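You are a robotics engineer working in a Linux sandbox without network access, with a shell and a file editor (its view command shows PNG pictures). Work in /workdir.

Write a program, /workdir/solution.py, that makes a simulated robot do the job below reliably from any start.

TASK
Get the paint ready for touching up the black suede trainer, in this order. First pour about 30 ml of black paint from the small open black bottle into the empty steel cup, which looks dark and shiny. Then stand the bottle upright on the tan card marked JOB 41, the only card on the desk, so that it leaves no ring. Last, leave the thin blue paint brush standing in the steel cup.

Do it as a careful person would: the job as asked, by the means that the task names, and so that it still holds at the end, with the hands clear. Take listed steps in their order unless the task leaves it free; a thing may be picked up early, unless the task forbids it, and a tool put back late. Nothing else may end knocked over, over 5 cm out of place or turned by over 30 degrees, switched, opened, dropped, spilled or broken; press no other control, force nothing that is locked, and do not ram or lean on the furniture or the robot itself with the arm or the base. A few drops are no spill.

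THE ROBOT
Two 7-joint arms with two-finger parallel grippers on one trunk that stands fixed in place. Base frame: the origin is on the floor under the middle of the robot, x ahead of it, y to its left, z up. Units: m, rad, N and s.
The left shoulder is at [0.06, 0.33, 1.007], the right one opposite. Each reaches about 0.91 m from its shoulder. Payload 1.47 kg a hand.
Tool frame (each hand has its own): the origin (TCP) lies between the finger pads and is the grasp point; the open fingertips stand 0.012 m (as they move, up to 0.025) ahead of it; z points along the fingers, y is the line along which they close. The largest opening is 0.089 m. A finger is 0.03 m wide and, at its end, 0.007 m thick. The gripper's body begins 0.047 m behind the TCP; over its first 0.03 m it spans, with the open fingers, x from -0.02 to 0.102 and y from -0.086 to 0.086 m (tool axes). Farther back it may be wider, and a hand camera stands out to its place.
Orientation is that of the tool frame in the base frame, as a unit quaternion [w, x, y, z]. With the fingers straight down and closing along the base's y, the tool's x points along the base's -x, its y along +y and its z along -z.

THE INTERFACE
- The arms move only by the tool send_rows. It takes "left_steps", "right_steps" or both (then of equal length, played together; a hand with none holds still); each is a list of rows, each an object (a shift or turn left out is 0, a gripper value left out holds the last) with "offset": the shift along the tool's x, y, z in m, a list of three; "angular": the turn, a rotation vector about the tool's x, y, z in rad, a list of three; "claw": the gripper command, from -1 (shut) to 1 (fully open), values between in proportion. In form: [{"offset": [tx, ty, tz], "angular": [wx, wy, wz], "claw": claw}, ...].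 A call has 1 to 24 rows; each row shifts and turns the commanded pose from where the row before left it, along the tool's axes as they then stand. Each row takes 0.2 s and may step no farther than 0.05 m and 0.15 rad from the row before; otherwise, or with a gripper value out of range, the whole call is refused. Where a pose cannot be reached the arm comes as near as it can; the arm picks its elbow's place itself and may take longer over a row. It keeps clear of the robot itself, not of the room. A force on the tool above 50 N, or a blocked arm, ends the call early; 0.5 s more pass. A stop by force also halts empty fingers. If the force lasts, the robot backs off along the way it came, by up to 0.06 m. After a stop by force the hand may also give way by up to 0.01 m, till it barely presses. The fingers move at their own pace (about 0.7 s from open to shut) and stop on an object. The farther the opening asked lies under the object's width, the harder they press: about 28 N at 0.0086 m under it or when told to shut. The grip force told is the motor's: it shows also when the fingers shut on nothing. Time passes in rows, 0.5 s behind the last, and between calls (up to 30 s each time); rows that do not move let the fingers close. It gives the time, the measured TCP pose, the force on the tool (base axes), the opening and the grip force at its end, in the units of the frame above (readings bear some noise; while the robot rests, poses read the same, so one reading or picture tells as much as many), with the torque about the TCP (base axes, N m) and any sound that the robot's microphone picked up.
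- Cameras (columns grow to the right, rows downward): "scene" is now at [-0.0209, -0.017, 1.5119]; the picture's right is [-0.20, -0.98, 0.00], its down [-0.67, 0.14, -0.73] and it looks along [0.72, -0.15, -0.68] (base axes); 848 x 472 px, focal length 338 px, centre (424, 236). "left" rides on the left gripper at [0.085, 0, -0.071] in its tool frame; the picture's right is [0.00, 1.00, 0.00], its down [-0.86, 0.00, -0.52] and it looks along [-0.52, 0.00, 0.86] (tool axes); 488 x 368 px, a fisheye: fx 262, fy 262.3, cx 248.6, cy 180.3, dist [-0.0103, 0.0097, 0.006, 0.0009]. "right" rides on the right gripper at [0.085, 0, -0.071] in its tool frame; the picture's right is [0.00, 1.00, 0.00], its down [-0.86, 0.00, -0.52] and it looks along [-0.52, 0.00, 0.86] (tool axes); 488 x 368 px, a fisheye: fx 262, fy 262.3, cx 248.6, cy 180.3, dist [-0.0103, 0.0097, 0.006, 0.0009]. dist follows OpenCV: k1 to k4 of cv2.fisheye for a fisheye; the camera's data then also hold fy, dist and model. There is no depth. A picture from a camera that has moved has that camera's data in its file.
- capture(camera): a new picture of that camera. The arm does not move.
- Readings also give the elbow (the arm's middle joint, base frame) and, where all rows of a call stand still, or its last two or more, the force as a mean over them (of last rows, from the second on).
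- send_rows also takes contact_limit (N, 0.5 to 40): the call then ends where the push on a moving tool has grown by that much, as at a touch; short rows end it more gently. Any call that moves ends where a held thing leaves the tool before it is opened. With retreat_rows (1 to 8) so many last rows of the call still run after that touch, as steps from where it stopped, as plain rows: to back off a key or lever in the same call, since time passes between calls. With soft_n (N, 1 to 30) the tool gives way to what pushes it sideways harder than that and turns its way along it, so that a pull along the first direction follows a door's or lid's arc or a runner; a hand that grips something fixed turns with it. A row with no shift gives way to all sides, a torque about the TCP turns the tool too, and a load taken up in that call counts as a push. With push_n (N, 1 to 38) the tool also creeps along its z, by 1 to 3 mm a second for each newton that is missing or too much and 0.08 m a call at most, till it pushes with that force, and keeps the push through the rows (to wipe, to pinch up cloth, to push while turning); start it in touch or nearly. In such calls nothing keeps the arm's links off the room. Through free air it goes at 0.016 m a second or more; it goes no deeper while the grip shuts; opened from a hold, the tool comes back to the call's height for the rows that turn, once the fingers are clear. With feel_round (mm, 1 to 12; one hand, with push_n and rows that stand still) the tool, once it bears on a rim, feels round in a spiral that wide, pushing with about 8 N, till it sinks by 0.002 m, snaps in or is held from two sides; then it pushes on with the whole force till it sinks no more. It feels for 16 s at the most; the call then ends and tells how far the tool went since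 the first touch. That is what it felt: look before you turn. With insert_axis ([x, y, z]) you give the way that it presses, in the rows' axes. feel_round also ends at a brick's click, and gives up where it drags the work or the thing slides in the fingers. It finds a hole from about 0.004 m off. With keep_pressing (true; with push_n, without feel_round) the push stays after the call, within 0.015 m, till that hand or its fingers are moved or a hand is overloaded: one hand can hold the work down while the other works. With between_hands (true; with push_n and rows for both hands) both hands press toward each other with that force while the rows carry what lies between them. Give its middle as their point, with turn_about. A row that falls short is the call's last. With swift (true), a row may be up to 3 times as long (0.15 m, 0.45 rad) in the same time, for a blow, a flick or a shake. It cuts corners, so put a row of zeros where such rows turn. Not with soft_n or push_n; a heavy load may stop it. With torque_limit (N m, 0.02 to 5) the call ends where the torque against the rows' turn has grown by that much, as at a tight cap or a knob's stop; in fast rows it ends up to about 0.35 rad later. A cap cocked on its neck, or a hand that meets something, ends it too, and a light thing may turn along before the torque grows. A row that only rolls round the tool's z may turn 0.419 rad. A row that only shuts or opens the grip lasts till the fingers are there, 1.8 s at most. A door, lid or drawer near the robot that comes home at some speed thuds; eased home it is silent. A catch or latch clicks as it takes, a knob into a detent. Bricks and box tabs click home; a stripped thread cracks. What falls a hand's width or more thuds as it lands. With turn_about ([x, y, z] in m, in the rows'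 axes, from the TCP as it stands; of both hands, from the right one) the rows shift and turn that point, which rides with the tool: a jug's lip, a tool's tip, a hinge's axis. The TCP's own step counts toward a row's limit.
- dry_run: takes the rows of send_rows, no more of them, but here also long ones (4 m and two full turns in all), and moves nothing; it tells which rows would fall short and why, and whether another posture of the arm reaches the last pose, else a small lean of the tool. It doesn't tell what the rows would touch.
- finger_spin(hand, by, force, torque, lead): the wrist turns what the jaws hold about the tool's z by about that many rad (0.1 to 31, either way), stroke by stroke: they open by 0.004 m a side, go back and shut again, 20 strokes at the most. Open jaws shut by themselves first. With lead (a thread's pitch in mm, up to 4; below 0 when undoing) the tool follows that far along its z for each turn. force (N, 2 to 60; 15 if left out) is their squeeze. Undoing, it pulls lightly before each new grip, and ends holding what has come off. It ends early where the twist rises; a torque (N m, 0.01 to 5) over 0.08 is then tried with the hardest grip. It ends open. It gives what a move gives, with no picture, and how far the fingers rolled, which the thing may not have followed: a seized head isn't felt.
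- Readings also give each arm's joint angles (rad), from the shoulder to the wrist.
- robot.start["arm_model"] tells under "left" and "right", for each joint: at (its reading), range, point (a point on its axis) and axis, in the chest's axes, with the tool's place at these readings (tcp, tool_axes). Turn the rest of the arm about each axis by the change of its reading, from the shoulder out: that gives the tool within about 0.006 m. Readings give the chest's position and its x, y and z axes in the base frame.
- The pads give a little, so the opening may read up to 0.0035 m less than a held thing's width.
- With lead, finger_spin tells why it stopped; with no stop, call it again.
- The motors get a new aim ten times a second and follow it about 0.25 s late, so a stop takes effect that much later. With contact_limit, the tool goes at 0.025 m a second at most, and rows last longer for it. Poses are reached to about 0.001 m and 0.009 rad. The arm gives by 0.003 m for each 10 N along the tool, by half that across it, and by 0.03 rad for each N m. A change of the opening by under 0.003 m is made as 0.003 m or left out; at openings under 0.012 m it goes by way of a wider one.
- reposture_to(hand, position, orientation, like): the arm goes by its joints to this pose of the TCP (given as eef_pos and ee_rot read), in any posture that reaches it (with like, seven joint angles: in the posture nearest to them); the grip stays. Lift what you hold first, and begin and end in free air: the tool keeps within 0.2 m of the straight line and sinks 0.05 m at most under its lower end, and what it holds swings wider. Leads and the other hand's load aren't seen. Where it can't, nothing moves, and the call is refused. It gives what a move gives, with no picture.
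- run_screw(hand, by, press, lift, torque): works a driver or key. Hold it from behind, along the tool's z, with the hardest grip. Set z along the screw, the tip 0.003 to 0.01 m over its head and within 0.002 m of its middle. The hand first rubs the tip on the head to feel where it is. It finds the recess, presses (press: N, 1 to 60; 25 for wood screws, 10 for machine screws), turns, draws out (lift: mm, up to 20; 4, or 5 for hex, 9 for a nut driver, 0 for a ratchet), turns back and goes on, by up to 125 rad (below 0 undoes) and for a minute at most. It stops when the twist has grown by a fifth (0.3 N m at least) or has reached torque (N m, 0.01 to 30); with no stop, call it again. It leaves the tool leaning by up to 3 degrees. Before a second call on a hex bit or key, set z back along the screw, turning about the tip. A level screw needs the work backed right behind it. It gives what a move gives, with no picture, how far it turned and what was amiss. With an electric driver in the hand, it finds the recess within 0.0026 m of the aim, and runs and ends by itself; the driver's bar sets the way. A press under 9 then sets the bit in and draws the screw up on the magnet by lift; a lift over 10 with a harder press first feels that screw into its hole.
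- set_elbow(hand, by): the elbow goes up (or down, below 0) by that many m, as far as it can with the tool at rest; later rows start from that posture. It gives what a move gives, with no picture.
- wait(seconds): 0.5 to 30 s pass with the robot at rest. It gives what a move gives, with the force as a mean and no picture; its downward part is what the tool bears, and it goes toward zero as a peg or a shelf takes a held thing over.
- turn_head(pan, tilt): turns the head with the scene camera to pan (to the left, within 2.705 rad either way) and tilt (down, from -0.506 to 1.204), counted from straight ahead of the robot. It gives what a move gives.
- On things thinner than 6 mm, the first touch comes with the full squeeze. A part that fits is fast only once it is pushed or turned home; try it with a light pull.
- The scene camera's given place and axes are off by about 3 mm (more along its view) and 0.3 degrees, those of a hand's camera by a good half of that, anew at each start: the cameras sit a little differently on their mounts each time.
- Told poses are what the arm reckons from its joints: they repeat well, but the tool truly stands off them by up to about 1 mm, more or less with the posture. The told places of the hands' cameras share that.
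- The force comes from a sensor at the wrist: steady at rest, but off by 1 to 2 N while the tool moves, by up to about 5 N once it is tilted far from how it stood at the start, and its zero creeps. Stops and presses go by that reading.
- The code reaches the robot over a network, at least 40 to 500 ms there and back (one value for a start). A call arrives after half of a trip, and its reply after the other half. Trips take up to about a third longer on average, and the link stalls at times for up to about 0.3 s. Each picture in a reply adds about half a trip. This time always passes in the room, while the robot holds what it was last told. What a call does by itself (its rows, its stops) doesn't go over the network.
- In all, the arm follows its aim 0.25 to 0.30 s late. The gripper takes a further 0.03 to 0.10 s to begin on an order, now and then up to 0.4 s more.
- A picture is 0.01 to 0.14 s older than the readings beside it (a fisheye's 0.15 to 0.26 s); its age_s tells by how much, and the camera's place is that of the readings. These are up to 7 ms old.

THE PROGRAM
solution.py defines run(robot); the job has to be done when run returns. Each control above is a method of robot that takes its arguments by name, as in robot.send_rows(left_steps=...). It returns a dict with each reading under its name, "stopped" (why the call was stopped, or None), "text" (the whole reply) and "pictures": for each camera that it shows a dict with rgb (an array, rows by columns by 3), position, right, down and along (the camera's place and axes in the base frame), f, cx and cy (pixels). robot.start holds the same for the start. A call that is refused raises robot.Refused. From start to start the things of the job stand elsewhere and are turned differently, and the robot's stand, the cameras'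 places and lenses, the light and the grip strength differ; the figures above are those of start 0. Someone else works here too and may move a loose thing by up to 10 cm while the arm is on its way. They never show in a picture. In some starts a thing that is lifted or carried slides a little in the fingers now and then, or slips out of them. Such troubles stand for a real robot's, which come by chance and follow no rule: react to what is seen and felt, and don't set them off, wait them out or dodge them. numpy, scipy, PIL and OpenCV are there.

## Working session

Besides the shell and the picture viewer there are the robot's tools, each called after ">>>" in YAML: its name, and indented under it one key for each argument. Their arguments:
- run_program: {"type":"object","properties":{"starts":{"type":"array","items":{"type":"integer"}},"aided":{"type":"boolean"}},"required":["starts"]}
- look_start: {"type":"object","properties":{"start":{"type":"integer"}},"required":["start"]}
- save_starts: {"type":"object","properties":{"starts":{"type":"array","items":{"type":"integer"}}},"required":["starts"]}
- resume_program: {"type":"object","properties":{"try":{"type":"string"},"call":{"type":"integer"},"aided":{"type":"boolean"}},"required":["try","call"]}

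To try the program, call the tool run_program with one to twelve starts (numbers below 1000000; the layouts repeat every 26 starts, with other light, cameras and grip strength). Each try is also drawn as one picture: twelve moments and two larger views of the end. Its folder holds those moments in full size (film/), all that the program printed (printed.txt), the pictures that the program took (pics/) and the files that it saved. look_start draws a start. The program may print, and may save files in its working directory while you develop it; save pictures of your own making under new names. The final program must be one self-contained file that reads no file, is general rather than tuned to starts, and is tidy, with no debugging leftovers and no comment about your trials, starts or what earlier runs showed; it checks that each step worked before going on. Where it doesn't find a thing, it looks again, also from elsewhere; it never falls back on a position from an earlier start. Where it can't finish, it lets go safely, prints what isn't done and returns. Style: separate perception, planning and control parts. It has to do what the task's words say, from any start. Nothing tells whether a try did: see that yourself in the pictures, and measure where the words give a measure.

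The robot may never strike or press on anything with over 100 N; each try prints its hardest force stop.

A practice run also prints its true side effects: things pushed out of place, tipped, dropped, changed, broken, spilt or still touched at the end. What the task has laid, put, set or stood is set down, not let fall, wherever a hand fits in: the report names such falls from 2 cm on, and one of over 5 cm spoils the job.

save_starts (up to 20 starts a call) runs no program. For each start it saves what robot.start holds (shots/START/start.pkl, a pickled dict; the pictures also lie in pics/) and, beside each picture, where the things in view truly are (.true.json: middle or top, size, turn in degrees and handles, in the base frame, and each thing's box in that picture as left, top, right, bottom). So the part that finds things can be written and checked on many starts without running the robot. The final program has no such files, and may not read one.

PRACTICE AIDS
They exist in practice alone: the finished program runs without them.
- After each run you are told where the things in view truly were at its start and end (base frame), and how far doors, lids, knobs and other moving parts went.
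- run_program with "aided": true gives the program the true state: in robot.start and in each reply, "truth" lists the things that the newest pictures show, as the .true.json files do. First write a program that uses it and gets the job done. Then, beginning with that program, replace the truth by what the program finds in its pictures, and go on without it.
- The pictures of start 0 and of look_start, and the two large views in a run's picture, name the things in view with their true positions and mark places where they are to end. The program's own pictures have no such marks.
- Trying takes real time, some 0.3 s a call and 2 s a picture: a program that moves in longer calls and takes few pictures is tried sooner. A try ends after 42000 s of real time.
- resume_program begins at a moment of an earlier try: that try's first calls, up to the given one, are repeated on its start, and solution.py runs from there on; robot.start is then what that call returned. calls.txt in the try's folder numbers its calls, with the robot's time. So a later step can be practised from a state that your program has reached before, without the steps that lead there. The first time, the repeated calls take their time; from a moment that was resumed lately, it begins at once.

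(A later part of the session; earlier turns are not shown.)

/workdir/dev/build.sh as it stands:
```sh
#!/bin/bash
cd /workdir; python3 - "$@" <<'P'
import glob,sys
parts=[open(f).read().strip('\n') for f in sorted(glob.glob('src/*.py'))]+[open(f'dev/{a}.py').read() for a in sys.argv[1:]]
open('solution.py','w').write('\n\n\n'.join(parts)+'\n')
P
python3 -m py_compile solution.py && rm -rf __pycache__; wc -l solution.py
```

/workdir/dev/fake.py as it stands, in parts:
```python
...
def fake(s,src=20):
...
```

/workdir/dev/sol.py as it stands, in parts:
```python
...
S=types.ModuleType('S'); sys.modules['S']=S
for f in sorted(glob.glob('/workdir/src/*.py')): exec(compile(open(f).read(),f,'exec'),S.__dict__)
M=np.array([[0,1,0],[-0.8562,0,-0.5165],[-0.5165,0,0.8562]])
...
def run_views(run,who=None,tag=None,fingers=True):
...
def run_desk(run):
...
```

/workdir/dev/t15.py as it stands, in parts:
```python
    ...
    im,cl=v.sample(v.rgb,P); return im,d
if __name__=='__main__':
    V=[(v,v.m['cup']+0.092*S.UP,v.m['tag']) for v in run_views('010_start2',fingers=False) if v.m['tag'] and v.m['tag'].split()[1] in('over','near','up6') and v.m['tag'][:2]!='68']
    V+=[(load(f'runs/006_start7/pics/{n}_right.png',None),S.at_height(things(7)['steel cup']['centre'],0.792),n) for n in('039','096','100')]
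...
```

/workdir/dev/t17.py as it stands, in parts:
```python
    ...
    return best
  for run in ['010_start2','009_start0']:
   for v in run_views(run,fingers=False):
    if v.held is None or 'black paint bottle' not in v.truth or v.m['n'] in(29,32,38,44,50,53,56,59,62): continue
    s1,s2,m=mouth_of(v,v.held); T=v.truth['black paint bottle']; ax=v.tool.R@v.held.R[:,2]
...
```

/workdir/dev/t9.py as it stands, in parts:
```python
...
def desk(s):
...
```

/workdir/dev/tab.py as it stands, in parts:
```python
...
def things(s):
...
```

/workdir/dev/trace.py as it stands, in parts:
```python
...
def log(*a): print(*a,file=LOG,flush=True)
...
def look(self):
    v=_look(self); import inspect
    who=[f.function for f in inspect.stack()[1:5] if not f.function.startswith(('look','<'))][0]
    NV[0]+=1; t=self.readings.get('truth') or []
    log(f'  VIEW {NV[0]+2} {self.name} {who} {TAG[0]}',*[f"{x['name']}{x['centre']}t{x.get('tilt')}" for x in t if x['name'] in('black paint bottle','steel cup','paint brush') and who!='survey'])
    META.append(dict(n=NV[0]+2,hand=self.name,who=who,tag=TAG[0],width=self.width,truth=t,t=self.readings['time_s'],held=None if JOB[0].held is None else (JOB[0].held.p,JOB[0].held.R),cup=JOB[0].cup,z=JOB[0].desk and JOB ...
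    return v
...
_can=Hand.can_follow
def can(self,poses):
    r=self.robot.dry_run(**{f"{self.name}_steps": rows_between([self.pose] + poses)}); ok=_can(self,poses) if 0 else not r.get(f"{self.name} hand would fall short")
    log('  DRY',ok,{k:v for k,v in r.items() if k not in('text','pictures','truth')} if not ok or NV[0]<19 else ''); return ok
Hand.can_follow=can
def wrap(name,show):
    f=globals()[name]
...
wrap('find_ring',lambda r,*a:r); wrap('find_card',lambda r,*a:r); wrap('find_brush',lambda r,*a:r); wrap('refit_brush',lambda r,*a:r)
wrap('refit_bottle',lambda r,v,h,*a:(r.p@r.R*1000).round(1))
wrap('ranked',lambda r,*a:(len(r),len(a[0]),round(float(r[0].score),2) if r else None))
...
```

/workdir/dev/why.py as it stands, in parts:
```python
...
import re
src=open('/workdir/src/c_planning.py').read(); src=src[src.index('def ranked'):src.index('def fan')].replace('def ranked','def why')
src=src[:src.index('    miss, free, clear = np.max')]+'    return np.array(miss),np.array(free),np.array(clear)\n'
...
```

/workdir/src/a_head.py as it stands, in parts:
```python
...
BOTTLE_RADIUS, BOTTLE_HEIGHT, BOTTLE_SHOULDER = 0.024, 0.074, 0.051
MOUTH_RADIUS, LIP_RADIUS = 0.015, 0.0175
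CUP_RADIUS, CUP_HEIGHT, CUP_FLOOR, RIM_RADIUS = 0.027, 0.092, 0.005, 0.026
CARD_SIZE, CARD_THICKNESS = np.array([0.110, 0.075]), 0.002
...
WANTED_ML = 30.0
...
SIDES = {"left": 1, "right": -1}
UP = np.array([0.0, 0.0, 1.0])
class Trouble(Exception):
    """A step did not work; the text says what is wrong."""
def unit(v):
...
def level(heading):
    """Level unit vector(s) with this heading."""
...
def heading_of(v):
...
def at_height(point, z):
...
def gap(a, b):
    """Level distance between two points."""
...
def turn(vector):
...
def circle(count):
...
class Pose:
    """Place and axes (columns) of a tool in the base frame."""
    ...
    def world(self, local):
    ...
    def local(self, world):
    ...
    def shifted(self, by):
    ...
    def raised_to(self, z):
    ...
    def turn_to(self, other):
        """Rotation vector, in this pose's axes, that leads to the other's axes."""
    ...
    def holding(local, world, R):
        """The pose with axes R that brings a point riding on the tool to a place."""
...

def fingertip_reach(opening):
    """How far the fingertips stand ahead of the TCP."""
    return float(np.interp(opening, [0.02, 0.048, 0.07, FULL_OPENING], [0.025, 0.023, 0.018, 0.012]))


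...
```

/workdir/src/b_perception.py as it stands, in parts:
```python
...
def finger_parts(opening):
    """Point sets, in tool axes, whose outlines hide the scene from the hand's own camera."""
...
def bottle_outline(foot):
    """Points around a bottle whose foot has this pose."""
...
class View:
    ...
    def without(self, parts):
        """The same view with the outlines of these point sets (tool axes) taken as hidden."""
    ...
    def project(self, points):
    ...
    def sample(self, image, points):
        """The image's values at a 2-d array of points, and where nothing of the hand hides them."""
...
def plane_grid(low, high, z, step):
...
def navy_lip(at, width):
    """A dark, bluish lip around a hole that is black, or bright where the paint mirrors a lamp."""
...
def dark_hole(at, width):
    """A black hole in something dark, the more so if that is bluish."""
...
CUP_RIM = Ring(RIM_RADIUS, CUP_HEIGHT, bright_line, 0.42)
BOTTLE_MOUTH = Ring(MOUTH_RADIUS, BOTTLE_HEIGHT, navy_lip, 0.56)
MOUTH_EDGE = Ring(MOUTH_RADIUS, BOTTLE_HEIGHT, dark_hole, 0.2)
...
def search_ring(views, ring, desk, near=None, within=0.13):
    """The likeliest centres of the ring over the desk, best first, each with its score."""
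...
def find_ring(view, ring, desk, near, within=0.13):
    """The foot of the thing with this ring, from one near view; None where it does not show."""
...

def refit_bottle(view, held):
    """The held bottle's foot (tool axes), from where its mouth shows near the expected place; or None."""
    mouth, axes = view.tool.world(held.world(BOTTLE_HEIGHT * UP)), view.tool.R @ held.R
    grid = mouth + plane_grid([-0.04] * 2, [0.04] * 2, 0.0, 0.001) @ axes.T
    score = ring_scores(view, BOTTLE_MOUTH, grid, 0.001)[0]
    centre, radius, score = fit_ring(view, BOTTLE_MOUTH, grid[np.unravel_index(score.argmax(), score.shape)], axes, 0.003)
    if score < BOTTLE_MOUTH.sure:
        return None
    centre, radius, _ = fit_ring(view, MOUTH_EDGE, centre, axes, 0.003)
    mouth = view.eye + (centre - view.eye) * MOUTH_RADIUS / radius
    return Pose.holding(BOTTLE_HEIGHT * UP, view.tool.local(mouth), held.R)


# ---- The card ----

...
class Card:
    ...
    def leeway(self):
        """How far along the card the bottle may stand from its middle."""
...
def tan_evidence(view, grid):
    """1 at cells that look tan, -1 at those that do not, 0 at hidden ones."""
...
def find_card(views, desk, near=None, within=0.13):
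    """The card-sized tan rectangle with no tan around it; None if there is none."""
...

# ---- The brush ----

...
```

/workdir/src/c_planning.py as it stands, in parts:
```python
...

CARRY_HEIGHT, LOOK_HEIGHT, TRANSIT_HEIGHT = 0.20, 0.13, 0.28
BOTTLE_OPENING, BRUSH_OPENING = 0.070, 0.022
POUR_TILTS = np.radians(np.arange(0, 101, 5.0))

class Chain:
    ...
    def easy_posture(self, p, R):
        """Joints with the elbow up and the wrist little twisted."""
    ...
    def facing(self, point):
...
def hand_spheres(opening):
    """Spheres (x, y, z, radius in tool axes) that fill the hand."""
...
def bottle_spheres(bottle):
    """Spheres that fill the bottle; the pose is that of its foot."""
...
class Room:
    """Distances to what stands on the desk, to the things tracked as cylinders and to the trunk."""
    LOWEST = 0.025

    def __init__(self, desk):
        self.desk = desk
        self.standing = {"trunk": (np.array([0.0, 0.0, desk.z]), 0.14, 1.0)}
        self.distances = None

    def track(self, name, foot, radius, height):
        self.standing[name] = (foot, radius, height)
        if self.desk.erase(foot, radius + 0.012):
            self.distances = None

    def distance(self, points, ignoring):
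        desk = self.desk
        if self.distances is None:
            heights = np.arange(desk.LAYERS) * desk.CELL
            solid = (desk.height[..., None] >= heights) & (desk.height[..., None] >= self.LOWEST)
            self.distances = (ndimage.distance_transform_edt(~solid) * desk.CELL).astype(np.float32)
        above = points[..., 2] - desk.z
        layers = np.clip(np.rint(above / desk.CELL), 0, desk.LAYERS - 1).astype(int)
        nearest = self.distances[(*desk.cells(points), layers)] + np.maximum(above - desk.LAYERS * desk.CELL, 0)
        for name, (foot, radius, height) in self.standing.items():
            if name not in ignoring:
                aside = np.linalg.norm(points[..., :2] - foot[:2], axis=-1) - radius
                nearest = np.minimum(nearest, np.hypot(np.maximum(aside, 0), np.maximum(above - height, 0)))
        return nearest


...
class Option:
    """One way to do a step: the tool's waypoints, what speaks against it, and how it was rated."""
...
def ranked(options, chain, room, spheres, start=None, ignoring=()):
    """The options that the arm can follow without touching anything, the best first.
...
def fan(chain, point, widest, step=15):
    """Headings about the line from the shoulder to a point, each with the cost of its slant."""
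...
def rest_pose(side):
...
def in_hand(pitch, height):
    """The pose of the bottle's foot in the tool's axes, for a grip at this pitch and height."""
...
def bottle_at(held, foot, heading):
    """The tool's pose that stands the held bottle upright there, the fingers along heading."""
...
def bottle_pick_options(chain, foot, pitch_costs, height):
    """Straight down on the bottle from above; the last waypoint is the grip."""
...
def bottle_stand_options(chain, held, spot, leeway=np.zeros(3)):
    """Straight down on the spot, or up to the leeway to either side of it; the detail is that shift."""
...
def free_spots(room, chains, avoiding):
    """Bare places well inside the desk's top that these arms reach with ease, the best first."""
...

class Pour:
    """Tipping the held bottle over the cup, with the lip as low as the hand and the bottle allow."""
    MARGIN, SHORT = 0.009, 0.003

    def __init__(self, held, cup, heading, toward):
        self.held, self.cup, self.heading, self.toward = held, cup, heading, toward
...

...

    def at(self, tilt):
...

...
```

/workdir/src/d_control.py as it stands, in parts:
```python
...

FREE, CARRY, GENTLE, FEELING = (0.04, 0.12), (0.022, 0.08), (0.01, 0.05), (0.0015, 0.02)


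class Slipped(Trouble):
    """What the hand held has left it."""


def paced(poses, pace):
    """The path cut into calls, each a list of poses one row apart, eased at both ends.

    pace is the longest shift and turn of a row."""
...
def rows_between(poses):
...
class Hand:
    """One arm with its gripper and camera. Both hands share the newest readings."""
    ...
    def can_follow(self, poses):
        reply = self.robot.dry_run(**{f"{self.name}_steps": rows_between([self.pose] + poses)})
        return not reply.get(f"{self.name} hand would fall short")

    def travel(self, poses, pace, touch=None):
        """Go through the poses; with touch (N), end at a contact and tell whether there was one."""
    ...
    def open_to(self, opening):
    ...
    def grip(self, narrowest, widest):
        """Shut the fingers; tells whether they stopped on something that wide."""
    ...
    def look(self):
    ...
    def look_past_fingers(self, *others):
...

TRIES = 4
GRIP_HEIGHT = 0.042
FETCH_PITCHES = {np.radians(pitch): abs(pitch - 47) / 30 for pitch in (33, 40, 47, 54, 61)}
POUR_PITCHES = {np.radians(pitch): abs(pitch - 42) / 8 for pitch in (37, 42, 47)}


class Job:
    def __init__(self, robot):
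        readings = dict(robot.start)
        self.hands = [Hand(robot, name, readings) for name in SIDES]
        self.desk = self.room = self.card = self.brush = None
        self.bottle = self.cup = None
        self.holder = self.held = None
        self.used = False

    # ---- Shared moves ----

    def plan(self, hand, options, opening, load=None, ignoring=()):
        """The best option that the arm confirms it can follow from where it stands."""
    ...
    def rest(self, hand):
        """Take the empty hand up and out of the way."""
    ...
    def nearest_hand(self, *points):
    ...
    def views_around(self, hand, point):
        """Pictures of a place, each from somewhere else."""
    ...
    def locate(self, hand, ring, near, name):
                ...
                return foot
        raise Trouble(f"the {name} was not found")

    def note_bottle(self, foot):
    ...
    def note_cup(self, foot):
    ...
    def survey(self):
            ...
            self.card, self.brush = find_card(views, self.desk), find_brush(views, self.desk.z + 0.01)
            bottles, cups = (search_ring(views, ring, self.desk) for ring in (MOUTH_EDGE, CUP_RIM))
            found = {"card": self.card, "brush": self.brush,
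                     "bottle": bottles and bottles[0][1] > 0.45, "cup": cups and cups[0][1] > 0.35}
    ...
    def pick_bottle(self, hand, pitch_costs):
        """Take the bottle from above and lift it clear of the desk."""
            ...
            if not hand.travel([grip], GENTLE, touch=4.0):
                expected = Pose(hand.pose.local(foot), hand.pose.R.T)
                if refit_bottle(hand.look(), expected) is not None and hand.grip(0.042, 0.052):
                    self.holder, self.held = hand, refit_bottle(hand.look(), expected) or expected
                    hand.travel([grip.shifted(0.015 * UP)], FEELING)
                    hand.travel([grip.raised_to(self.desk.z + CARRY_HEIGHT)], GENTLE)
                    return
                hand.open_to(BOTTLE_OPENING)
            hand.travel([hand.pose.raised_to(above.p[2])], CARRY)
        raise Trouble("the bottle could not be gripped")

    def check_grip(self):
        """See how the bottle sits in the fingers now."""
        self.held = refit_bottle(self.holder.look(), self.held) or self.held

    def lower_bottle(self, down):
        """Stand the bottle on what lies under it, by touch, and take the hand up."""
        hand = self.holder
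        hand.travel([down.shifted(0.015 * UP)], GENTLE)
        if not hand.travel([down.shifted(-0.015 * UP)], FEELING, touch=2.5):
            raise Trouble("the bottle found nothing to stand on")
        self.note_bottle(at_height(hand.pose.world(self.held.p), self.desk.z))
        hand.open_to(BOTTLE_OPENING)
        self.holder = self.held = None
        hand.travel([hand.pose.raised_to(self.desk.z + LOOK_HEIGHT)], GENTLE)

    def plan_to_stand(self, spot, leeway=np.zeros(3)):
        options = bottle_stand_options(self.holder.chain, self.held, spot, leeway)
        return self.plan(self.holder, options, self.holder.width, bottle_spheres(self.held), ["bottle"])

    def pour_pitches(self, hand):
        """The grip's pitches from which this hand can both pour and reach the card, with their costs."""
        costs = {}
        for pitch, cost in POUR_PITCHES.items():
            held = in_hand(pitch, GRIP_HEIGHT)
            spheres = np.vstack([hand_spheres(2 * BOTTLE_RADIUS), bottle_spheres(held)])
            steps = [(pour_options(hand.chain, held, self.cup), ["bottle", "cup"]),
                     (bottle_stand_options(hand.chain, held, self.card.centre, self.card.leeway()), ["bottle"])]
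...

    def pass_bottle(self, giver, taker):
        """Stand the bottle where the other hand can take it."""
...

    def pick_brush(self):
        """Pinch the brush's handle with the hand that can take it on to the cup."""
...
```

```bash
cd /workdir; cat > dev/t18.py <<'P'
from t15 import *
import time
from itertools import product
SIL=np.vstack([r*S.circle(32)+h*S.UP for h,r in ((0.003,0.024),(0.051,0.024),(0.055,0.023),(0.0725,0.0175))])
def scores(view,p,R,w):
    pts=lambda l:p[:,None]+l@R.swapaxes(1,2)
    sp=S.circle(32)
    at=lambda d:np.moveaxis(view.sample(view.tones,pts((S.MOUTH_RADIUS+d)*sp+S.BOTTLE_HEIGHT*S.UP))[0],2,0)
    mouth=S.navy_lip(at,w).mean(1)+S.dark_hole(at,w).mean(1)
    out=view.project(pts(SIL)); dirs=S.level(np.radians([50,70,90,110,130,-50,-70,-90,-110,-130.]))[:,:2]
    tips=np.take_along_axis(out,(out@dirs.T).argmax(1)[...,None],1)
    i,o=(cv2.remap(view.tones,(tips+k*w/0.0003*dirs).astype(np.float32),None,cv2.INTER_LINEAR) for k in(-1,1))
    edge=(np.tanh((o[...,0]-i[...,0])/0.4)+np.tanh((i[...,1]-o[...,1])/0.15)).mean(1)/2
    return mouth,edge
def fit(view,held,WE=0.7):
    best=held
    for spans,w in (([(0.024,17),(0.,1),(0.024,13),(0.6,13)],0.0013),([(0.003,7),(0.002,5),(0.006,7),(0.16,9)],0.0008),([(0.001,7),(0.0008,5),(0.002,7),(0.06,7)],0.0006)):
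        T=np.array(list(product(*(np.linspace(-a,a,n) for a,n in spans))))
        mouth=best.world(S.BOTTLE_HEIGHT*S.UP); z=S.unit(mouth-S.CAMERA_AT); y=np.array([0,1.,0]); ax=np.array([np.cross(y,z),y,z])
        R=S.turn(T[:,3:]*y)@best.R; p=mouth+T[:,:3]@ax-S.BOTTLE_HEIGHT*R[:,:,2]
        m,e=scores(view,view.tool.world(p),view.tool.R@R,w); s=m+WE*e; k=s.argmax(); best=S.Pose(p[k],R[k])
    return best,m[k],e[k]
if __name__=='__main__':
  for run in ['010_start2','009_start0']:
   for v in run_views(run,fingers=False):
    if v.held is None or 'black paint bottle' not in v.truth or v.m['n'] in(29,32,38,44,50,53,56,59,62): continue
    t=time.time(); h,m,e=fit(v,v.held); T=v.truth['black paint bottle']; ax=v.tool.R@h.R[:,2]
    print(v.m['n'],v.m['tag'],f'{m:.2f} {e:.2f}','mouth',((h.world(0.074*S.UP)-v.held.p)@v.held.R*1000).round(1),'rot',np.degrees(v.held.turn_to(h)@v.held.R.T)[1].round(1),'tilt',T['tilt'],'est',np.degrees(np.arccos(ax[2])).round(1),'err',((v.tool.world(h.world(0.037*S.UP))-T['centre'])*1000).round(0),round(time.time()-t,2))
P
python3 dev/t18.py
```

```text
24  1.57 0.40 mouth [-1.  -0.5 72. ] rot -0.0 tilt 1 est 0.3 err [ 0. -0. -3.] 0.26
28  1.22 0.42 mouth [-0.2 -0.8 60. ] rot 3.4 tilt 0 est 3.3 err [ 2.  1. -1.] 0.17
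30 0 over 0.92 0.90 mouth [-1.8 -0.9 53.3] rot -2.3 tilt 40 est 42.0 err [-2. -6. -7.] 0.18
31 0 near 1.40 0.41 mouth [-0.2 -0.8 60. ] rot -3.4 tilt 25 est 28.3 err [-1. -3. -0.] 0.18
33 0 up6 1.40 0.46 mouth [-0.1 -1.  62. ] rot 5.7 tilt 0 est 5.6 err [3. 2. 1.] 0.17
34 68 t2 0.85 0.76 mouth [ 2.2 -3.1 54.8] rot 1.1 tilt 65 est 66.9 err [-1. -7. -1.] 0.18
35 68 t6 0.70 0.84 mouth [ 2.1 -3.6 54.2] rot 1.1 tilt 65 est 67.0 err [-2. -8. -1.] 0.18
36 68 over 1.10 0.88 mouth [ 2.  -4.7 58.3] rot 4.6 tilt 37 est 36.0 err [ 0. -2. -2.] 0.18
37 68 near 1.29 0.79 mouth [ 1.2 -4.2 59.5] rot 2.3 tilt 22 est 23.2 err [-1. -2. -1.] 0.18
39 68 up6 1.29 0.75 mouth [ 1.2 -3.4 60.1] rot 0.0 tilt 4 est 0.2 err [-0. -3. -0.] 0.18
40 76 t2 0.79 0.57 mouth [ 3.1 -5.4 59.6] rot 3.4 tilt 71 est 73.1 err [ 0. -1.  1.] 0.18
41 76 t6 0.92 0.55 mouth [ 3.1 -5.4 59.6] rot 3.4 tilt 71 est 73.1 err [ 0. -1.  1.] 0.19
42 76 over 1.10 0.90 mouth [ 2.5 -5.5 58.2] rot 4.6 tilt 35 est 36.1 err [-1. -3. -1.] 0.2
43 76 near 1.29 0.87 mouth [ 1.9 -5.3 58.3] rot 3.4 tilt 20 est 22.0 err [-1. -3. -2.] 0.18
45 76 up6 1.33 0.77 mouth [ 1.4 -4.4 60.2] rot 0.0 tilt 6 est 0.5 err [-2. -3. -0.] 0.18
46 82 t2 0.82 0.67 mouth [ 3.5 -5.  57.5] rot 4.6 tilt 77 est 78.3 err [-0. -4.  1.] 0.18
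47 82 t6 0.98 0.53 mouth [ 3.4 -5.1 60.2] rot 4.6 tilt 77 est 78.3 err [ 0. -1.  1.] 0.18
48 82 over 1.10 0.91 mouth [ 2.5 -5.5 58.2] rot 4.6 tilt 35 est 36.4 err [-1. -2. -1.] 0.18
49 82 near 1.28 0.86 mouth [ 1.9 -5.4 58.8] rot 4.6 tilt 20 est 21.3 err [-1. -2. -2.] 0.18
51 82 up6 1.33 0.74 mouth [ 1.7 -4.2 60.9] rot 0.0 tilt 6 est 0.3 err [-2. -3.  1.] 0.18
52  1.26 0.52 mouth [ 2.6 -6.6 58.3] rot -26.4 tilt 9 est 26.3 err [-18. -11.   4.] 0.17
54  1.19 0.45 mouth [ 3.  -7.3 58.4] rot 3.4 tilt 9 est 3.4 err [-2. -3.  0.] 0.18
55  1.21 0.67 mouth [ 3.8 -8.8 57.1] rot 6.9 tilt 11 est 6.9 err [-1. -2.  0.] 0.18
57  0.89 0.65 mouth [ 3.6 -9.2 55.1] rot 9.2 tilt 11 est 9.0 err [-0. -1. -1.] 0.18
58  1.25 0.65 mouth [ 3.8 -8.8 57.1] rot 5.7 tilt 11 est 5.9 err [-2. -3.  0.] 0.2
60  0.77 0.49 mouth [  6.7 -13.8  51.2] rot 11.5 tilt 16 est 11.6 err [-1. -4. -1.] 0.18
61  1.05 0.57 mouth [  8.6 -16.1  57.4] rot 29.8 tilt 18 est 29.8 err [ 7.  1. 11.] 0.18
63  0.91 0.66 mouth [  7.8 -15.7  48.4] rot 11.5 tilt 18 est 11.5 err [-2. -4. -1.] 0.18
24  1.48 0.77 mouth [-0.3 -0.4 74.7] rot -3.4 tilt 0 est 3.4 err [-2.  2.  1.] 0.17
```

```bash
cd /workdir; python3 - <<'P'
import re
def sub(f,a,b,cnt=1):
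    s=open(f).read(); assert a in s,(f,a); open(f,'w').write(s.replace(a,b,cnt))
def between(f,a,b,new):
    s=open(f).read(); i=s.index(a); j=s.index(b,i) if b else len(s); open(f,'w').write(s[:i]+new+s[j:])
A,B,C,D='src/a_head.py','src/b_perception.py','src/c_planning.py','src/d_control.py'
sub(A,'CUP_RADIUS, CUP_HEIGHT, CUP_FLOOR, RIM_RADIUS = 0.027, 0.092, 0.005, 0.026',
'''CUP_RADIUS, CUP_HEIGHT, CUP_FLOOR, RIM_RADIUS = 0.027, 0.092, 0.003, 0.026
BOTTLE_INSIDE = ((0.003, BOTTLE_SHOULDER, 0.062, BOTTLE_HEIGHT), (0.0225, 0.0225, MOUTH_RADIUS, MOUTH_RADIUS))
CUP_INSIDE = ((CUP_FLOOR, CUP_HEIGHT), (0.0217, 0.0252))''')
sub(A,'''def fingertip_reach(''','''def slices(inside):
    """Heights and radii of thin slices through a vessel, and the slices' thickness."""
    heights, thickness = np.linspace(inside[0][0], inside[0][-1], 400, retstep=True)
    return heights, np.interp(heights, *inside), thickness


def cup_holds(height):
    """The ml in the cup when it is filled to this height over the desk."""
    heights, radii, thickness = slices(CUP_INSIDE)
    return np.interp(height, heights, np.cumsum(np.pi * radii ** 2) * thickness * 1e6)


def bottle_keeps(tilt):
    """The most ml that stay in the bottle at this tilt."""
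    heights, radii, thickness = slices(BOTTLE_INSIDE)
    dry = np.clip((MOUTH_RADIUS - (BOTTLE_HEIGHT - heights) / np.tan(tilt)) / radii, -1, 1)
    return float(np.sum(radii ** 2 * (np.arccos(dry) - dry * np.sqrt(1 - dry ** 2))) * thickness * 1e6)


def fingertip_reach(''')
between(B,'def refit_bottle(','# ---- The card ----','''def refit_bottle(view, held, lever=0.047):
    """The pose of the bottle's foot between the fingers, from where its mouth shows; or None.

    A mouth that has moved across the bottle's axis has swung about a point that lever below it."""
    pinch, spokes = np.array([0.0, 1.0, 0.0]), circle(32)
    for reach, width in (((0.026, 0.003, 0.024), 0.0013), ((0.003, 0.002, 0.005), 0.0008), ((0.0006, 0.0006, 0.002), 0.0006)):
        counts = (23, 3, 17) if reach[0] > 0.01 else (9, 9, 11)
        shifts = np.array(list(product(*(np.linspace(-most, most, count) for most, count in zip(reach, counts)))))
        axis = held.R[:, 2]
        mouths = held.world(BOTTLE_HEIGHT * UP) + shifts @ np.array([np.cross(pinch, axis), pinch, axis])
        axes = turn(shifts[:, :1] / lever * pinch) @ held.R

        def at(d):
            edge = mouths[:, None] + (MOUTH_RADIUS + d) * spokes @ axes.swapaxes(1, 2)
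            return np.moveaxis(view.sample(view.tones, view.tool.world(edge))[0], 2, 0)

        scores = (navy_lip(at, width) + dark_hole(at, width)).mean(1)
        held = Pose.holding(BOTTLE_HEIGHT * UP, mouths[scores.argmax()], axes[scores.argmax()])
    return held if scores.max() > 0.7 else None


def paint_in_cup(view, cup, least, most):
    """The ml in the cup, read where the paint's bright edge meets the dark far wall; or None."""
    heights, radii, thickness = slices(CUP_INSIDE)
    heights, radii = np.append(heights[0] - thickness * np.arange(30, 0, -1), heights), np.append([radii[0]] * 30, radii)
    far = level(heading_of(cup - view.eye) + np.linspace(-0.7, 0.7, 25))
    wall = cup + heights[:, None, None] * UP + radii[:, None, None] * far
    light = np.median(view.sample(view.rgb.mean(2), wall)[0], 1)
    drop = -ndimage.gaussian_filter1d(light, 0.0008 / thickness, order=1) / (ndimage.gaussian_filter1d(light, 0.003 / thickness) + 10)
    amounts = cup_holds(heights)
    drop *= (amounts >= least) & (amounts <= most)
    return float(amounts[drop.argmax()]) if drop.max() / thickness > 50 else None


''')
sub(B,'''# ---- The brush ----''','''def card_has_moved(view, card):
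    """Whether what little shows of the desk around the hand speaks against the card lying there."""
    grid = plane_grid(card.centre - 0.09, card.centre + 0.09, card.centre[2], 0.002)
    evidence, margin = tan_evidence(view, grid), card.margin(grid)
    inside, outside = evidence[margin > 0.004], evidence[margin < -0.008]
    return inside.sum() < -20 or np.sum(outside > 0) > 60


# ---- The brush ----''')
sub(C,'''to the things tracked as cylinders and to the trunk."""''','''and to the things tracked as cylinders."""''')
sub(C,'Distances to what stands on the desk, and to','Distances to what stands on the desk and to')
sub(C,'''{"trunk": (np.array([0.0, 0.0, desk.z]), 0.14, 1.0)}''','{}')
sub(C,'radius + 0.012):','radius + 0.02):')
sub(C,'POUR_TILTS = np.radians(np.arange(0, 101, 5.0))','POUR_TILTS = np.radians(np.arange(20, 101, 5.0))')
sub(C,'CARRY_HEIGHT, LOOK_HEIGHT, TRANSIT_HEIGHT = 0.20, 0.13, 0.28','LOOK_HEIGHT, OVER_CUP, CARRY_HEIGHT, TRANSIT_HEIGHT = 0.13, 0.16, 0.20, 0.28')
between(C,'class Pour:','# ---- The brush ----','''def gauge_options(chain, held, cup):
    """The upright bottle low beside the cup, so that the camera sees down the cup's far wall."""
    options = []
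    for heading, cost in fan(chain, cup, 90):
        pose = bottle_at(held, cup - 0.07 * level(heading) + 0.058 * UP, heading)
        options.append(Option([pose.raised_to(cup[2] + OVER_CUP), pose], cost, heading))
    return options


def tilt_to_keep(ml):
    return float(np.interp(-ml, [-bottle_keeps(tilt) for tilt in POUR_TILTS], POUR_TILTS))


class Pour:
    """Tipping the held bottle over the cup, with the lip as low as the hand and the bottle allow."""
    SHORT = 0.002

    def __init__(self, held, cup, heading, toward):
        self.cup, self.heading, self.toward = cup, heading, toward
        self.upright = bottle_at(held, cup, heading).R
        self.lip = held.p + self.upright.T @ (BOTTLE_HEIGHT * UP + LIP_RADIUS * level(toward))
        spheres = np.vstack([hand_spheres(2 * BOTTLE_RADIUS), bottle_spheres(held)])
        around = (spheres[:, :3] - self.lip) @ self._axes(POUR_TILTS[:, None]).swapaxes(1, 2) - self.SHORT * level(toward)
        reach = spheres[:, 3] + np.interp(POUR_TILTS, np.radians([30, 60]), [0.02, 0.01])[:, None]
        aside = np.maximum(np.linalg.norm(around[..., :2], axis=2) - CUP_RADIUS, 0)
        needed = np.where(aside < reach, np.sqrt(np.maximum(reach ** 2 - aside ** 2, 0)) - around[..., 2], 0)
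        self.rises = ndimage.maximum_filter1d(needed.max(1), 3)

    def _axes(self, tilt):
        return turn(tilt * np.cross(UP, level(self.toward))) @ self.upright

    def at(self, tilt):
        rise = CUP_HEIGHT + np.interp(tilt, POUR_TILTS, self.rises)
        return Pose.holding(self.lip, self.cup + rise * UP - self.SHORT * level(self.toward), self._axes(tilt))

    def between(self, first, last):
        return [self.at(tilt) for tilt in np.linspace(first, last, int(abs(last - first) / 0.08) + 2)]


def pour_options(chain, held, cup, tilt):
    """Ways to tip the bottle that far, forward or to a side; the detail is the Pour."""
    options = []
    for (heading, cost), aside in product(fan(chain, cup, 90), np.radians(range(-90, 91, 15))):
        pour = Pour(held, cup, heading, heading + aside)
        fall = pour.rises[POUR_TILTS > np.radians(62)].mean()
        options.append(Option(pour.between(POUR_TILTS[0], tilt), 0.5 * cost + 50 * fall + 0.6 * abs(aside), pour))
    return options


''')
sub(D,'''        return not reply.get(f"{self.name} hand would fall short")''','''        return "every row is in reach" in reply''')
sub(D,'FREE, CARRY, GENTLE, FEELING = (0.04, 0.12), (0.022, 0.08), (0.01, 0.05), (0.0015, 0.02)',
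 'FREE, CARRY, GENTLE, POURING, FEELING = (0.04, 0.12), (0.022, 0.08), (0.01, 0.05), (0.004, 0.018), (0.0015, 0.02)')
sub(D,'''class Slipped(Trouble):
    """What the hand held has left it."""
''','''class Slipped(Trouble):
    """What a hand held has left it."""


class NotFound(Trouble):
    """A thing does not show where it was expected."""
''')
between(D,'TRIES = 4','    # ---- Shared moves ----','''TRIES = 4
GRIP_HEIGHT = 0.036
FETCH_PITCHES = {np.radians(pitch): abs(pitch - 44) / 20 for pitch in (33, 40, 47, 54)}
POUR_PITCHES = {np.radians(pitch): abs(pitch - 42) / 8 for pitch in (37, 42, 47)}
SAFE_TILT, FULLEST_ML = np.radians(42), 80.0


class Job:
    def __init__(self, robot):
        readings = dict(robot.start)
        self.hands = [Hand(robot, name, readings) for name in SIDES]
        self.desk = self.room = self.card = self.brush = self.bottle = self.cup = None
        self.refuted = []
        self.holder = self.held = self.gripped = None
        self.poured, self.left_at_most = 0.0, FULLEST_ML

''')
sub(D,'''        raise Trouble(f"the {name} was not found")''','''        self.refuted.append(near)
        raise NotFound(f"the {name} was not found")''')
sub(D,'''            bottles, cups = (search_ring(views, ring, self.desk) for ring in (MOUTH_EDGE, CUP_RIM))
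''','''            bottles, cups = ([(centre, score) for centre, score in search_ring(views, ring, self.desk)
                              if all(gap(centre, place) > 0.02 for place in self.refuted)] for ring in (MOUTH_EDGE, CUP_RIM))
''')
between(D,'                expected = Pose(hand.pose.local(foot)','    def plan_to_stand','''                expected = Pose(hand.pose.local(foot), hand.pose.R.T)
                if refit_bottle(hand.look(), expected, np.inf) is not None and hand.grip(0.042, 0.052):
                    self.holder = hand
                    self.held = self.gripped = refit_bottle(hand.look(), expected, np.inf) or expected
                    hand.travel([grip.shifted(0.015 * UP)], FEELING)
                    hand.travel([grip.raised_to(self.desk.z + CARRY_HEIGHT)], GENTLE)
                    return
                hand.open_to(BOTTLE_OPENING)
            hand.travel([hand.pose.raised_to(above.p[2])], CARRY)
        raise Trouble("the bottle could not be gripped")

    def check_grip(self, view=None):
        """See how the bottle sits in the fingers now; tells how far its mouth has slid since the grip."""
        held = refit_bottle(view or self.holder.look(), self.held)
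        if held is None:
            raise Trouble("the bottle's mouth does not show between the fingers")
        self.held = held
        return np.linalg.norm(held.world(BOTTLE_HEIGHT * UP) - self.gripped.world(BOTTLE_HEIGHT * UP))

    def lower_bottle(self, down):
        """Stand the bottle on what lies under it, by touch, and take the hand up."""
        hand = self.holder
        hand.travel([down.shifted(0.04 * UP)], GENTLE)
        if hand.travel([down.shifted(0.012 * UP)], GENTLE, touch=3.0):
            hand.travel([hand.pose.shifted(0.008 * UP)], GENTLE)
        if not hand.travel([down.shifted(-0.015 * UP)], FEELING, touch=2.5):
            raise Trouble("the bottle found nothing to stand on")
        self.note_bottle(at_height(hand.pose.world(self.held.p), self.desk.z))
        hand.open_to(BOTTLE_OPENING)
        self.holder = self.held = None
        hand.travel([hand.pose.raised_to(self.desk.z + LOOK_HEIGHT)], GENTLE)

''')
sub(D,'steps = [(pour_options(hand.chain, held, self.cup), ["bottle", "cup"]),','steps = [(pour_options(hand.chain, held, self.cup, np.radians(88)), ["bottle", "cup"]),')
between(D,'    def pass_bottle(','    def pick_brush(','''    def park_bottle(self, taker):
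        """Stand the held bottle on a bare spot from which that hand can take it."""
        giver = self.holder
        spheres = np.vstack([hand_spheres(BOTTLE_OPENING), bottle_spheres(self.held)])
        rated = []
        for spot in islice(free_spots(self.room, [giver.chain, taker.chain], [(self.card.centre, 0.06)]), 8):
            putting = ranked(bottle_stand_options(giver.chain, self.held, spot), giver.chain, self.room, spheres,
                             giver.state, ["bottle"])
            taking = ranked(bottle_pick_options(taker.chain, spot, POUR_PITCHES, GRIP_HEIGHT), taker.chain, self.room,
                            hand_spheres(BOTTLE_OPENING), None, ["bottle"])
            if putting and taking:
                rated.append((min(putting[0].score, taking[0].score) - 0.15 * len(rated), spot))
        if not rated:
            raise Trouble("there is no free spot for the bottle")
        spot = max(rated, key=lambda entry: entry[0])[1]
        giver.travel(self.plan_to_stand(spot).poses[:1], CARRY)
        self.check_grip()
        above, down = self.plan_to_stand(spot).poses
        giver.travel([above], CARRY)
        self.lower_bottle(down)

    def hold_bottle(self):
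        """Get the bottle into the hand that reaches the cup and the card, if need be by way of the other."""
        pourer = self.nearest_hand(self.cup, self.card.centre)
        fetcher = self.nearest_hand(self.bottle)
        if self.holder is None and fetcher is not pourer and gap(pourer.chain.shoulder, self.bottle) > 0.65:
            self.pick_bottle(fetcher, FETCH_PITCHES)
        if self.holder not in (None, pourer):
            self.park_bottle(pourer)
            self.rest(fetcher)
        if self.holder is None:
            self.pick_bottle(pourer, self.pour_pitches(pourer))
        return pourer

    # ---- Pouring ----

    def look_into_cup(self, least, most):
        """Note where the cup stands and how the bottle sits; tells how many ml are in the cup."""
        hand, tried = self.holder, []
        for _ in range(TRIES):
            options = [option for option in gauge_options(hand.chain, self.held, self.cup)
                       if all(abs(option.detail - heading) > 0.4 for heading in tried)]
            option = self.plan(hand, options, hand.width, bottle_spheres(self.held), ["bottle"])
            hand.travel(option.poses[:1], CARRY)
            hand.travel(option.poses[1:], GENTLE)
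            hand.wait(2.0)
            view = hand.look()
            hand.travel(option.poses[:1], GENTLE)
            self.check_grip(view)
            cup = find_ring(view, CUP_RIM, self.desk, self.cup, 0.03)
            self.note_cup(self.locate(hand, CUP_RIM, self.cup, "cup") if cup is None else cup)
            if cup is not None:
                ml = paint_in_cup(view, cup, least, most) if most > 0 else 0.0
                if ml is not None:
                    return ml
                tried.append(option.detail)
        raise Trouble("the paint's level in the cup does not show")

    def tip_bottle(self, tilt):
        """Tip the bottle over the cup, let the paint run out and tip it back; unless the cup has gone."""
        hand = self.holder
        options = pour_options(hand.chain, self.held, self.cup, tilt)
        pour = self.plan(hand, options, hand.width, bottle_spheres(self.held), ["bottle", "cup"]).detail
        hand.travel([pour.at(POUR_TILTS[0])], CARRY)
        hand.travel(pour.between(POUR_TILTS[0], SAFE_TILT), GENTLE)
        view = hand.look()
        self.check_grip(view)
        cup = find_ring(view, CUP_RIM, self.desk, self.cup, 0.03)
        if cup is not None and gap(cup, self.cup) < 0.008:
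            pour = Pour(self.held, self.cup, pour.heading, pour.toward)
            onset = max(min(tilt_to_keep(self.left_at_most) - 0.12, tilt), SAFE_TILT)
            hand.travel(pour.between(SAFE_TILT, onset), GENTLE)
            self.left_at_most = bottle_keeps(tilt)
            hand.travel(pour.between(onset, tilt), POURING)
            hand.wait(4.0)
            hand.travel(pour.between(tilt, tilt - 0.25), GENTLE)
            hand.wait(1.5)
            hand.travel(pour.between(tilt - 0.25, SAFE_TILT), GENTLE)
        hand.travel(pour.between(SAFE_TILT, POUR_TILTS[0]), GENTLE)

    def pour(self):
        """Pour in portions that cannot overshoot, reading the cup's level after each."""
        for regrips_left in (2, 1, 0):
            hand = self.hold_bottle()
            self.note_cup(self.locate(hand, CUP_RIM, self.cup, "cup"))
            if self.check_grip() < 0.006 or self.left_at_most < FULLEST_ML or not regrips_left:
                break
            self.park_bottle(hand)
        for _ in range(2 * TRIES):
            self.poured = self.look_into_cup(self.poured - 3, 1.2 * (FULLEST_ML - self.left_at_most))
            missing = WANTED_ML - self.poured
            if missing < 2.5:
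                return
            self.tip_bottle(tilt_to_keep(self.left_at_most - missing))
        raise Trouble(f"only {self.poured:.0f} ml are in the cup")

    # ---- The card ----

    def stand_on_card(self):
        for _ in range(TRIES):
            hand = self.hold_bottle()
            cards = (find_card([view], self.desk, self.card.centre) for view in self.views_around(hand, self.card.centre))
            card = next(filter(None, cards), None)
            if card is None:
                raise Trouble("the card was not found")
            self.card = card
            self.check_grip()
            above, down = self.plan_to_stand(card.centre, card.leeway()).poses
            hand.travel([above], CARRY)
            hand.travel([down.shifted(0.04 * UP)], GENTLE)
            view, foot = hand.look(), down.world(self.held.p)
            self.check_grip(view)
            if card_has_moved(view.without(finger_parts(hand.width) + [bottle_outline(self.held)]), card):
                hand.travel([above], CARRY)
                continue
            self.lower_bottle(bottle_at(self.held, foot, heading_of(down.R[:, 2])))
            foot = find_ring(hand.look_past_fingers(), BOTTLE_MOUTH, self.desk, self.bottle)
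            self.note_bottle(self.locate(hand, BOTTLE_MOUTH, self.bottle, "bottle") if foot is None else foot)
            if card.margin(self.bottle) > BOTTLE_RADIUS:
                self.rest(hand)
                return
        raise Trouble("the bottle does not stand on the card")

    # ---- The brush ----

''')
P
cat > dev/pourdata.py <<'P'
_lic=Job.look_into_cup
def lic(self,least,most):
    TAG[0]=f'g{len(DIPS)}'
    try: ml=_lic(self,least,most)
    except Trouble as t:
        if 'level' not in str(t): raise
        ml=self.poured
    hand=self.holder; h=heading_of(hand.pose.R[:,2]); TAG[0]+=' high'
    hand.look(); TAG[0]=''
    log('GAUGE',round(ml,1),'range',least,most); print('gauge',round(ml,1),DIPS[-1:] and round(DIPS[-1],1))
    return ml
Job.look_into_cup=lic
DIPS=[]
_tip=Job.tip_bottle
def tip(self,tilt):
    DIPS.append(np.degrees(tilt)); log('DIP',DIPS[-1]); TAG[0]=f'd{len(DIPS)}'; _tip(self,tilt); TAG[0]=''
Job.tip_bottle=tip
_wait=Hand.wait
def wait(self,s):
    _wait(self,s)
    if s==4.0: self.look()
Hand.wait=wait
_trav=Hand.travel
def trav(self,poses,pace,touch=None):
    r=_trav(self,poses,pace,touch)
    import inspect
    if inspect.stack()[1].function in('stand_brush',) or (inspect.stack()[1].function=='pick_brush' and self.load_width): TAG[0]='b'; self.look(); TAG[0]=''
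    return r
Hand.travel=trav
P
python3 - <<'P'
s=open('/workdir/dev/trace.py').read()
a=s.index('def can(self'); b=s.index('Hand.can_follow=can')
s=s[:a]+'''def can(self,poses):
    ok=_can(self,poses)
    if not ok: log('  DRY no',self.robot.dry_run(**{f"{self.name}_steps": rows_between([self.pose] + poses)})['text'][:400])
    return ok
'''+s[b:]
s=s.replace("wrap('refit_bottle',lambda r,v,h,*a:(r.p@r.R*1000).round(1))","wrap('refit_bottle',lambda r,v,h,*a:((r.world(BOTTLE_HEIGHT*UP)*1000).round(1),'tilt',round(float(np.degrees(np.arccos((v.tool.R@r.R)[2,2]))),1),v.tool.world(r.world(0.037*UP))))\nwrap('paint_in_cup',lambda r,*a:r); wrap('card_has_moved',lambda r,*a:r)")
s=s.replace("startswith(('look','<'))][0]","startswith(('look_past','<')) and f.function!='look'][0]")
open('/workdir/dev/trace.py','w').write(s)
P
python3 - <<'P'
import sys; sys.path.insert(0,'/workdir/dev')
from t15 import *
import time
for run in ['010_start2','009_start0']:
   for v in run_views(run,fingers=False):
    if v.held is None or 'black paint bottle' not in v.truth or v.m['n'] in(29,32,38,44,50,53,56,59,62) or ' t' in v.m['tag']: continue
    t=time.time(); h=S.refit_bottle(v,v.held); T=v.truth['black paint bottle']
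    extra=''
    if 'up6' in v.m['tag']: extra=S.paint_in_cup(v,S.find_ring(v,S.CUP_RIM,run_desk(run),v.m['cup'],0.03),-3,60)
    if v.m['who']=='stand_on_card':
        w=v.without(S.finger_parts(v.m['width'])+[S.bottle_outline(h or v.held)]); extra=[bool(S.card_has_moved(w,S.Card(np.array([0.774+d,-0.234+e,0.7012]),2.094))) for d,e in((0,0),(0.02,0),(0,0.02),(-0.04,0),(0,-0.04),(0.1,0))]
    if h is None: print(v.m['n'],None,extra); continue
    ax=v.tool.R@h.R[:,2]
    print(v.m['n'],v.m['tag'],'tilt',T['tilt'],'est',np.degrees(np.arccos(ax[2])).round(1),'err',((v.tool.world(h.world(0.037*S.UP))-T['centre'])*1000).round(0),round(time.time()-t,2),extra)
P
```

```text
24  tilt 1 est 1.7 err [-0. -1. -2.] 0.05 
28  tilt 0 est 0.4 err [ 1. -1. -0.] 0.05 
30 0 over tilt 40 est 40.3 err [-1. -5. -8.] 0.05 
31 0 near tilt 25 est 24.5 err [ 0. -1. -0.] 0.05 
33 0 up6 tilt 0 est 0.6 err [ 1. -0.  1.] 0.08 0.3299791134179245
36 68 over tilt 37 est 35.1 err [ 1. -1. -2.] 0.05 
37 68 near tilt 22 est 21.4 err [ 1. -1. -1.] 0.05 
39 68 up6 tilt 4 est 3.6 err [ 1. -1.  2.] 0.08 3.3118115627646216
42 76 over tilt 35 est 33.9 err [ 1. -1. -1.] 0.05 
43 76 near tilt 20 est 19.4 err [ 1. -1. -1.] 0.05 
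45 76 up6 tilt 6 est 5.4 err [ 1. -1.  1.] 0.08 16.14185036476587
48 82 over tilt 35 est 34.4 err [ 1. -4. -4.] 0.05 
49 82 near tilt 20 est 19.5 err [ 0. -0. -1.] 0.05 
51 82 up6 tilt 6 est 6.0 err [ 1. -0.  2.] 0.08 23.748843034058037
52  tilt 9 est 10.1 err [ 2. -1.  2.] 0.05 
54  tilt 9 est 9.9 err [ 1. -1.  2.] 0.06 [False, True, True, True, True, True]
55  tilt 11 est 11.9 err [ 2. -1.  2.] 0.05 
57  tilt 11 est 11.0 err [ 1. -0.  2.] 0.06 [False, True, True, True, True, True]
58  tilt 11 est 11.9 err [ 2. -1.  2.] 0.05 
60  tilt 16 est 0.5 err [ 5.  1. 39.] 0.06 [False, False, True, False, False, True]
61  tilt 18 est 22.4 err [ 2. -1.  6.] 0.05 
63  tilt 18 est 26.2 err [ 2.  1. -0.] 0.06 [False, True, True, False, False, True]
24  tilt 0 est 0.8 err [-0.  0.  0.] 0.05 
```

```bash
cd /workdir; cat > dev/ed.py <<'P'
A,B,C,D=['/workdir/src/'+f for f in('a_head.py','b_perception.py','c_planning.py','d_control.py')]
def sub(f,a,b,cnt=1):
    s=open(f).read(); assert a in s,(f,a); open(f,'w').write(s.replace(a,b,cnt))
def between(f,a,b,new):
    s=open(f).read(); i=s.index(a); j=s.index(b,i) if b else len(s); open(f,'w').write(s[:i]+new+s[j:])
P
python3 - <<'P'
import sys; sys.path.insert(0,'/workdir/dev')
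from ed import *
between(B,'    for reach, width in (((0.026','        axis = held.R[:, 2]','''    stages = [(0.0013, np.arange(-26, 27, 2), (-2, 0, 2), np.arange(-27, 7, 3)),
              (0.0008, np.linspace(-3, 3, 9), np.linspace(-2, 2, 9), np.linspace(-4, 4, 9)),
              (0.0006, np.linspace(-0.6, 0.6, 7), np.linspace(-0.6, 0.6, 7), np.linspace(-2, 2, 9))]
    for width, *millimetres in stages:
        shifts = np.array(list(product(*millimetres))) / 1000
''')
sub(D,'''        self.check_grip(view)
        cup = find_ring(view, CUP_RIM, self.desk, self.cup, 0.03)
        if cup is not None and gap(cup, self.cup) < 0.008:
            pour = Pour(self.held, self.cup, pour.heading, pour.toward)
''','''        held, cup = refit_bottle(view, self.held), find_ring(view, CUP_RIM, self.desk, self.cup, 0.03)
        if held and np.linalg.norm(held.turn_to(self.held)) < 0.06 and cup is not None and gap(cup, self.cup) < 0.008:
''')
sub(D,'let the paint run out and tip it back; unless the cup has gone."""','let the paint run and tip it back; not if cup or grip have shifted."""')
P
cat > dev/t10.py <<'P'
import sys,time; sys.path.insert(0,'dev')
from fake import *
d=lambda a:int(round(np.degrees(a)))
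for s in range(int(sys.argv[1]),26,int(sys.argv[2])):
    t=time.time(); D,room,C,P=fake(s); out=f"{s} cup{P['cup'][:2]} "
    def start(h):
        r=S.rest_pose(S.SIDES[h]); return r,C[h].easy_posture(r.p[None],r.R[None])[0]
    o=S.ranked(S.bottle_pick_options(C['left'],P['bottle'],S.FETCH_PITCHES,S.GRIP_HEIGHT),C['left'],room,S.hand_spheres(0.07),start('left'),['bottle'])
    R=o[0].poses[-1].R; out+=f"pick {o[0].score:.1f} p{d(np.arcsin(-R[2,2]))} |"
    for p in (42,):
        held=S.in_hand(np.radians(p),S.GRIP_HEIGHT); sph=np.vstack([S.hand_spheres(0.048),S.bottle_spheres(held)])
        o=S.ranked(S.pour_options(C['right'],held,P['cup'],np.radians(85)),C['right'],room,sph,None,['bottle','cup'])
        g=S.ranked(S.gauge_options(C['right'],held,P['cup']),C['right'],room,sph,None,['bottle'])
        c=S.ranked(S.bottle_stand_options(C['right'],held,P['card'],0.02*S.level(np.radians(things(s)['job board']['yaw']+90))),C['right'],room,sph,None,['bottle'])
        f=C['right'].facing(P['cup'])
        out+=f" p{p}:"+(f"{o[0].score:.1f} h{d(o[0].detail.heading-f)} a{d(o[0].detail.toward-o[0].detail.heading)} f{o[0].detail.rises[11]*1000:.0f}" if o else 'NONE')+(f" g{g[0].score:.1f} h{d(g[0].detail-f)} n{len(g)}" if g else ' gNONE')+(f" c{c[0].score:.1f}" if c else ' cNONE')
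    print(out,f'{time.time()-t:.0f}s',flush=True)
P
(python3 dev/t10.py 0 2 > /tmp/a & python3 dev/t10.py 1 2 >/tmp/b; wait); cat /tmp/a /tmp/b; dev/build.sh trace pourdata
```

```text
0 cup[ 0.73  -0.335] pick 4.1 p47 | p42:3.6 h-45 a-15 f24 g4.3 h0 n13 c4.9 1s
2 cup[ 0.506 -0.225] pick 4.8 p47 | p42:3.9 h30 a0 f24 g4.0 h45 n13 c5.0 1s
4 cup[ 0.557 -0.474] pick 2.5 p47 | p42:3.9 h0 a0 f24 g4.2 h-30 n13 c5.0 1s
6 cup[ 0.551 -0.327] pick 4.6 p47 | p42:3.9 h0 a0 f24 g4.2 h30 n13 c2.5 1s
8 cup[ 0.667 -0.444] pick 4.6 p47 | p42:3.7 h-60 a0 f24 g4.3 h0 n13 c4.7 1s
10 cup[ 0.725 -0.4  ] pick 4.5 p47 | p42:3.6 h-45 a-15 f24 g4.3 h0 n13 c4.9 1s
12 cup[ 0.625 -0.433] pick 4.5 p47 | p42:3.9 h0 a0 f24 g4.3 h-15 n13 c5.0 1s
14 cup[ 0.541 -0.33 ] pick 2.8 p47 | p42:3.9 h0 a0 f24 g4.2 h30 n12 c4.5 1s
16 cup[ 0.679 -0.411] pick 4.5 p47 | p42:3.7 h-60 a0 f24 g4.3 h0 n13 c4.9 1s
18 cup[ 0.642 -0.381] pick 4.6 p47 | p42:3.9 h-30 a0 f24 g4.3 h0 n13 c4.9 1s
20 cup[ 0.527 -0.364] pick 4.6 p47 | p42:3.9 h-15 a0 f24 g4.0 h-45 n13 c3.0 1s
22 cup[ 0.706 -0.277] pick 4.1 p47 | p42:3.6 h-45 a-15 f24 g4.3 h0 n13 c4.9 1s
24 cup[ 0.504 -0.484] pick 4.6 p47 | p42:3.9 h-15 a0 f24 g4.1 h-45 n11 c4.9 1s
1 cup[ 0.388 -0.273] pick 4.8 p47 | p42:3.4 h-75 a15 f24 g3.3 h60 n8 c4.9 1s
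3 cup[ 0.686 -0.335] pick 3.5 p47 | p42:3.7 h60 a0 f24 g4.2 h30 n12 c4.7 1s
5 cup[ 0.582 -0.33 ] pick 4.6 p47 | p42:3.6 h-75 a0 f24 g4.1 h45 n11 c4.2 1s
7 cup[ 0.509 -0.343] pick 4.1 p47 | p42:3.9 h-30 a0 f24 g4.0 h-45 n10 c4.5 1s
9 cup[ 0.729 -0.302] pick 4.6 p47 | p42:3.6 h-45 a-15 f24 g4.3 h0 n13 c3.8 1s
11 cup[ 0.613 -0.294] pick 2.6 p47 | p42:3.9 h30 a0 f24 g4.2 h30 n11 c4.9 1s
13 cup[ 0.455 -0.21 ] pick 4.8 p47 | p42:3.7 h-60 a0 f24 g3.6 h45 n10 c5.0 1s
15 cup[ 0.665 -0.359] pick 1.5 p47 | p42:3.8 h-45 a0 f24 g4.3 h0 n13 c3.9 1s
17 cup[ 0.568 -0.254] pick 2.8 p40 | p42:3.9 h0 a0 f24 g4.2 h30 n10 c5.0 1s
19 cup[ 0.555 -0.348] pick 4.5 p47 | p42:3.9 h0 a0 f24 g4.2 h30 n11 c4.0 1s
21 cup[ 0.64  -0.389] pick 4.6 p47 | p42:3.9 h15 a0 f24 g4.3 h0 n13 c4.9 1s
23 cup[ 0.274 -0.153] pick 1.7 p40 | p42:3.0 h-90 a15 f24 g2.8 h-60 n6 c5.0 1s
25 cup[ 0.691 -0.417] pick 4.6 p47 | p42:3.7 h-60 a0 f24 g4.3 h0 n13 c3.1 1s
1476 solution.py
```

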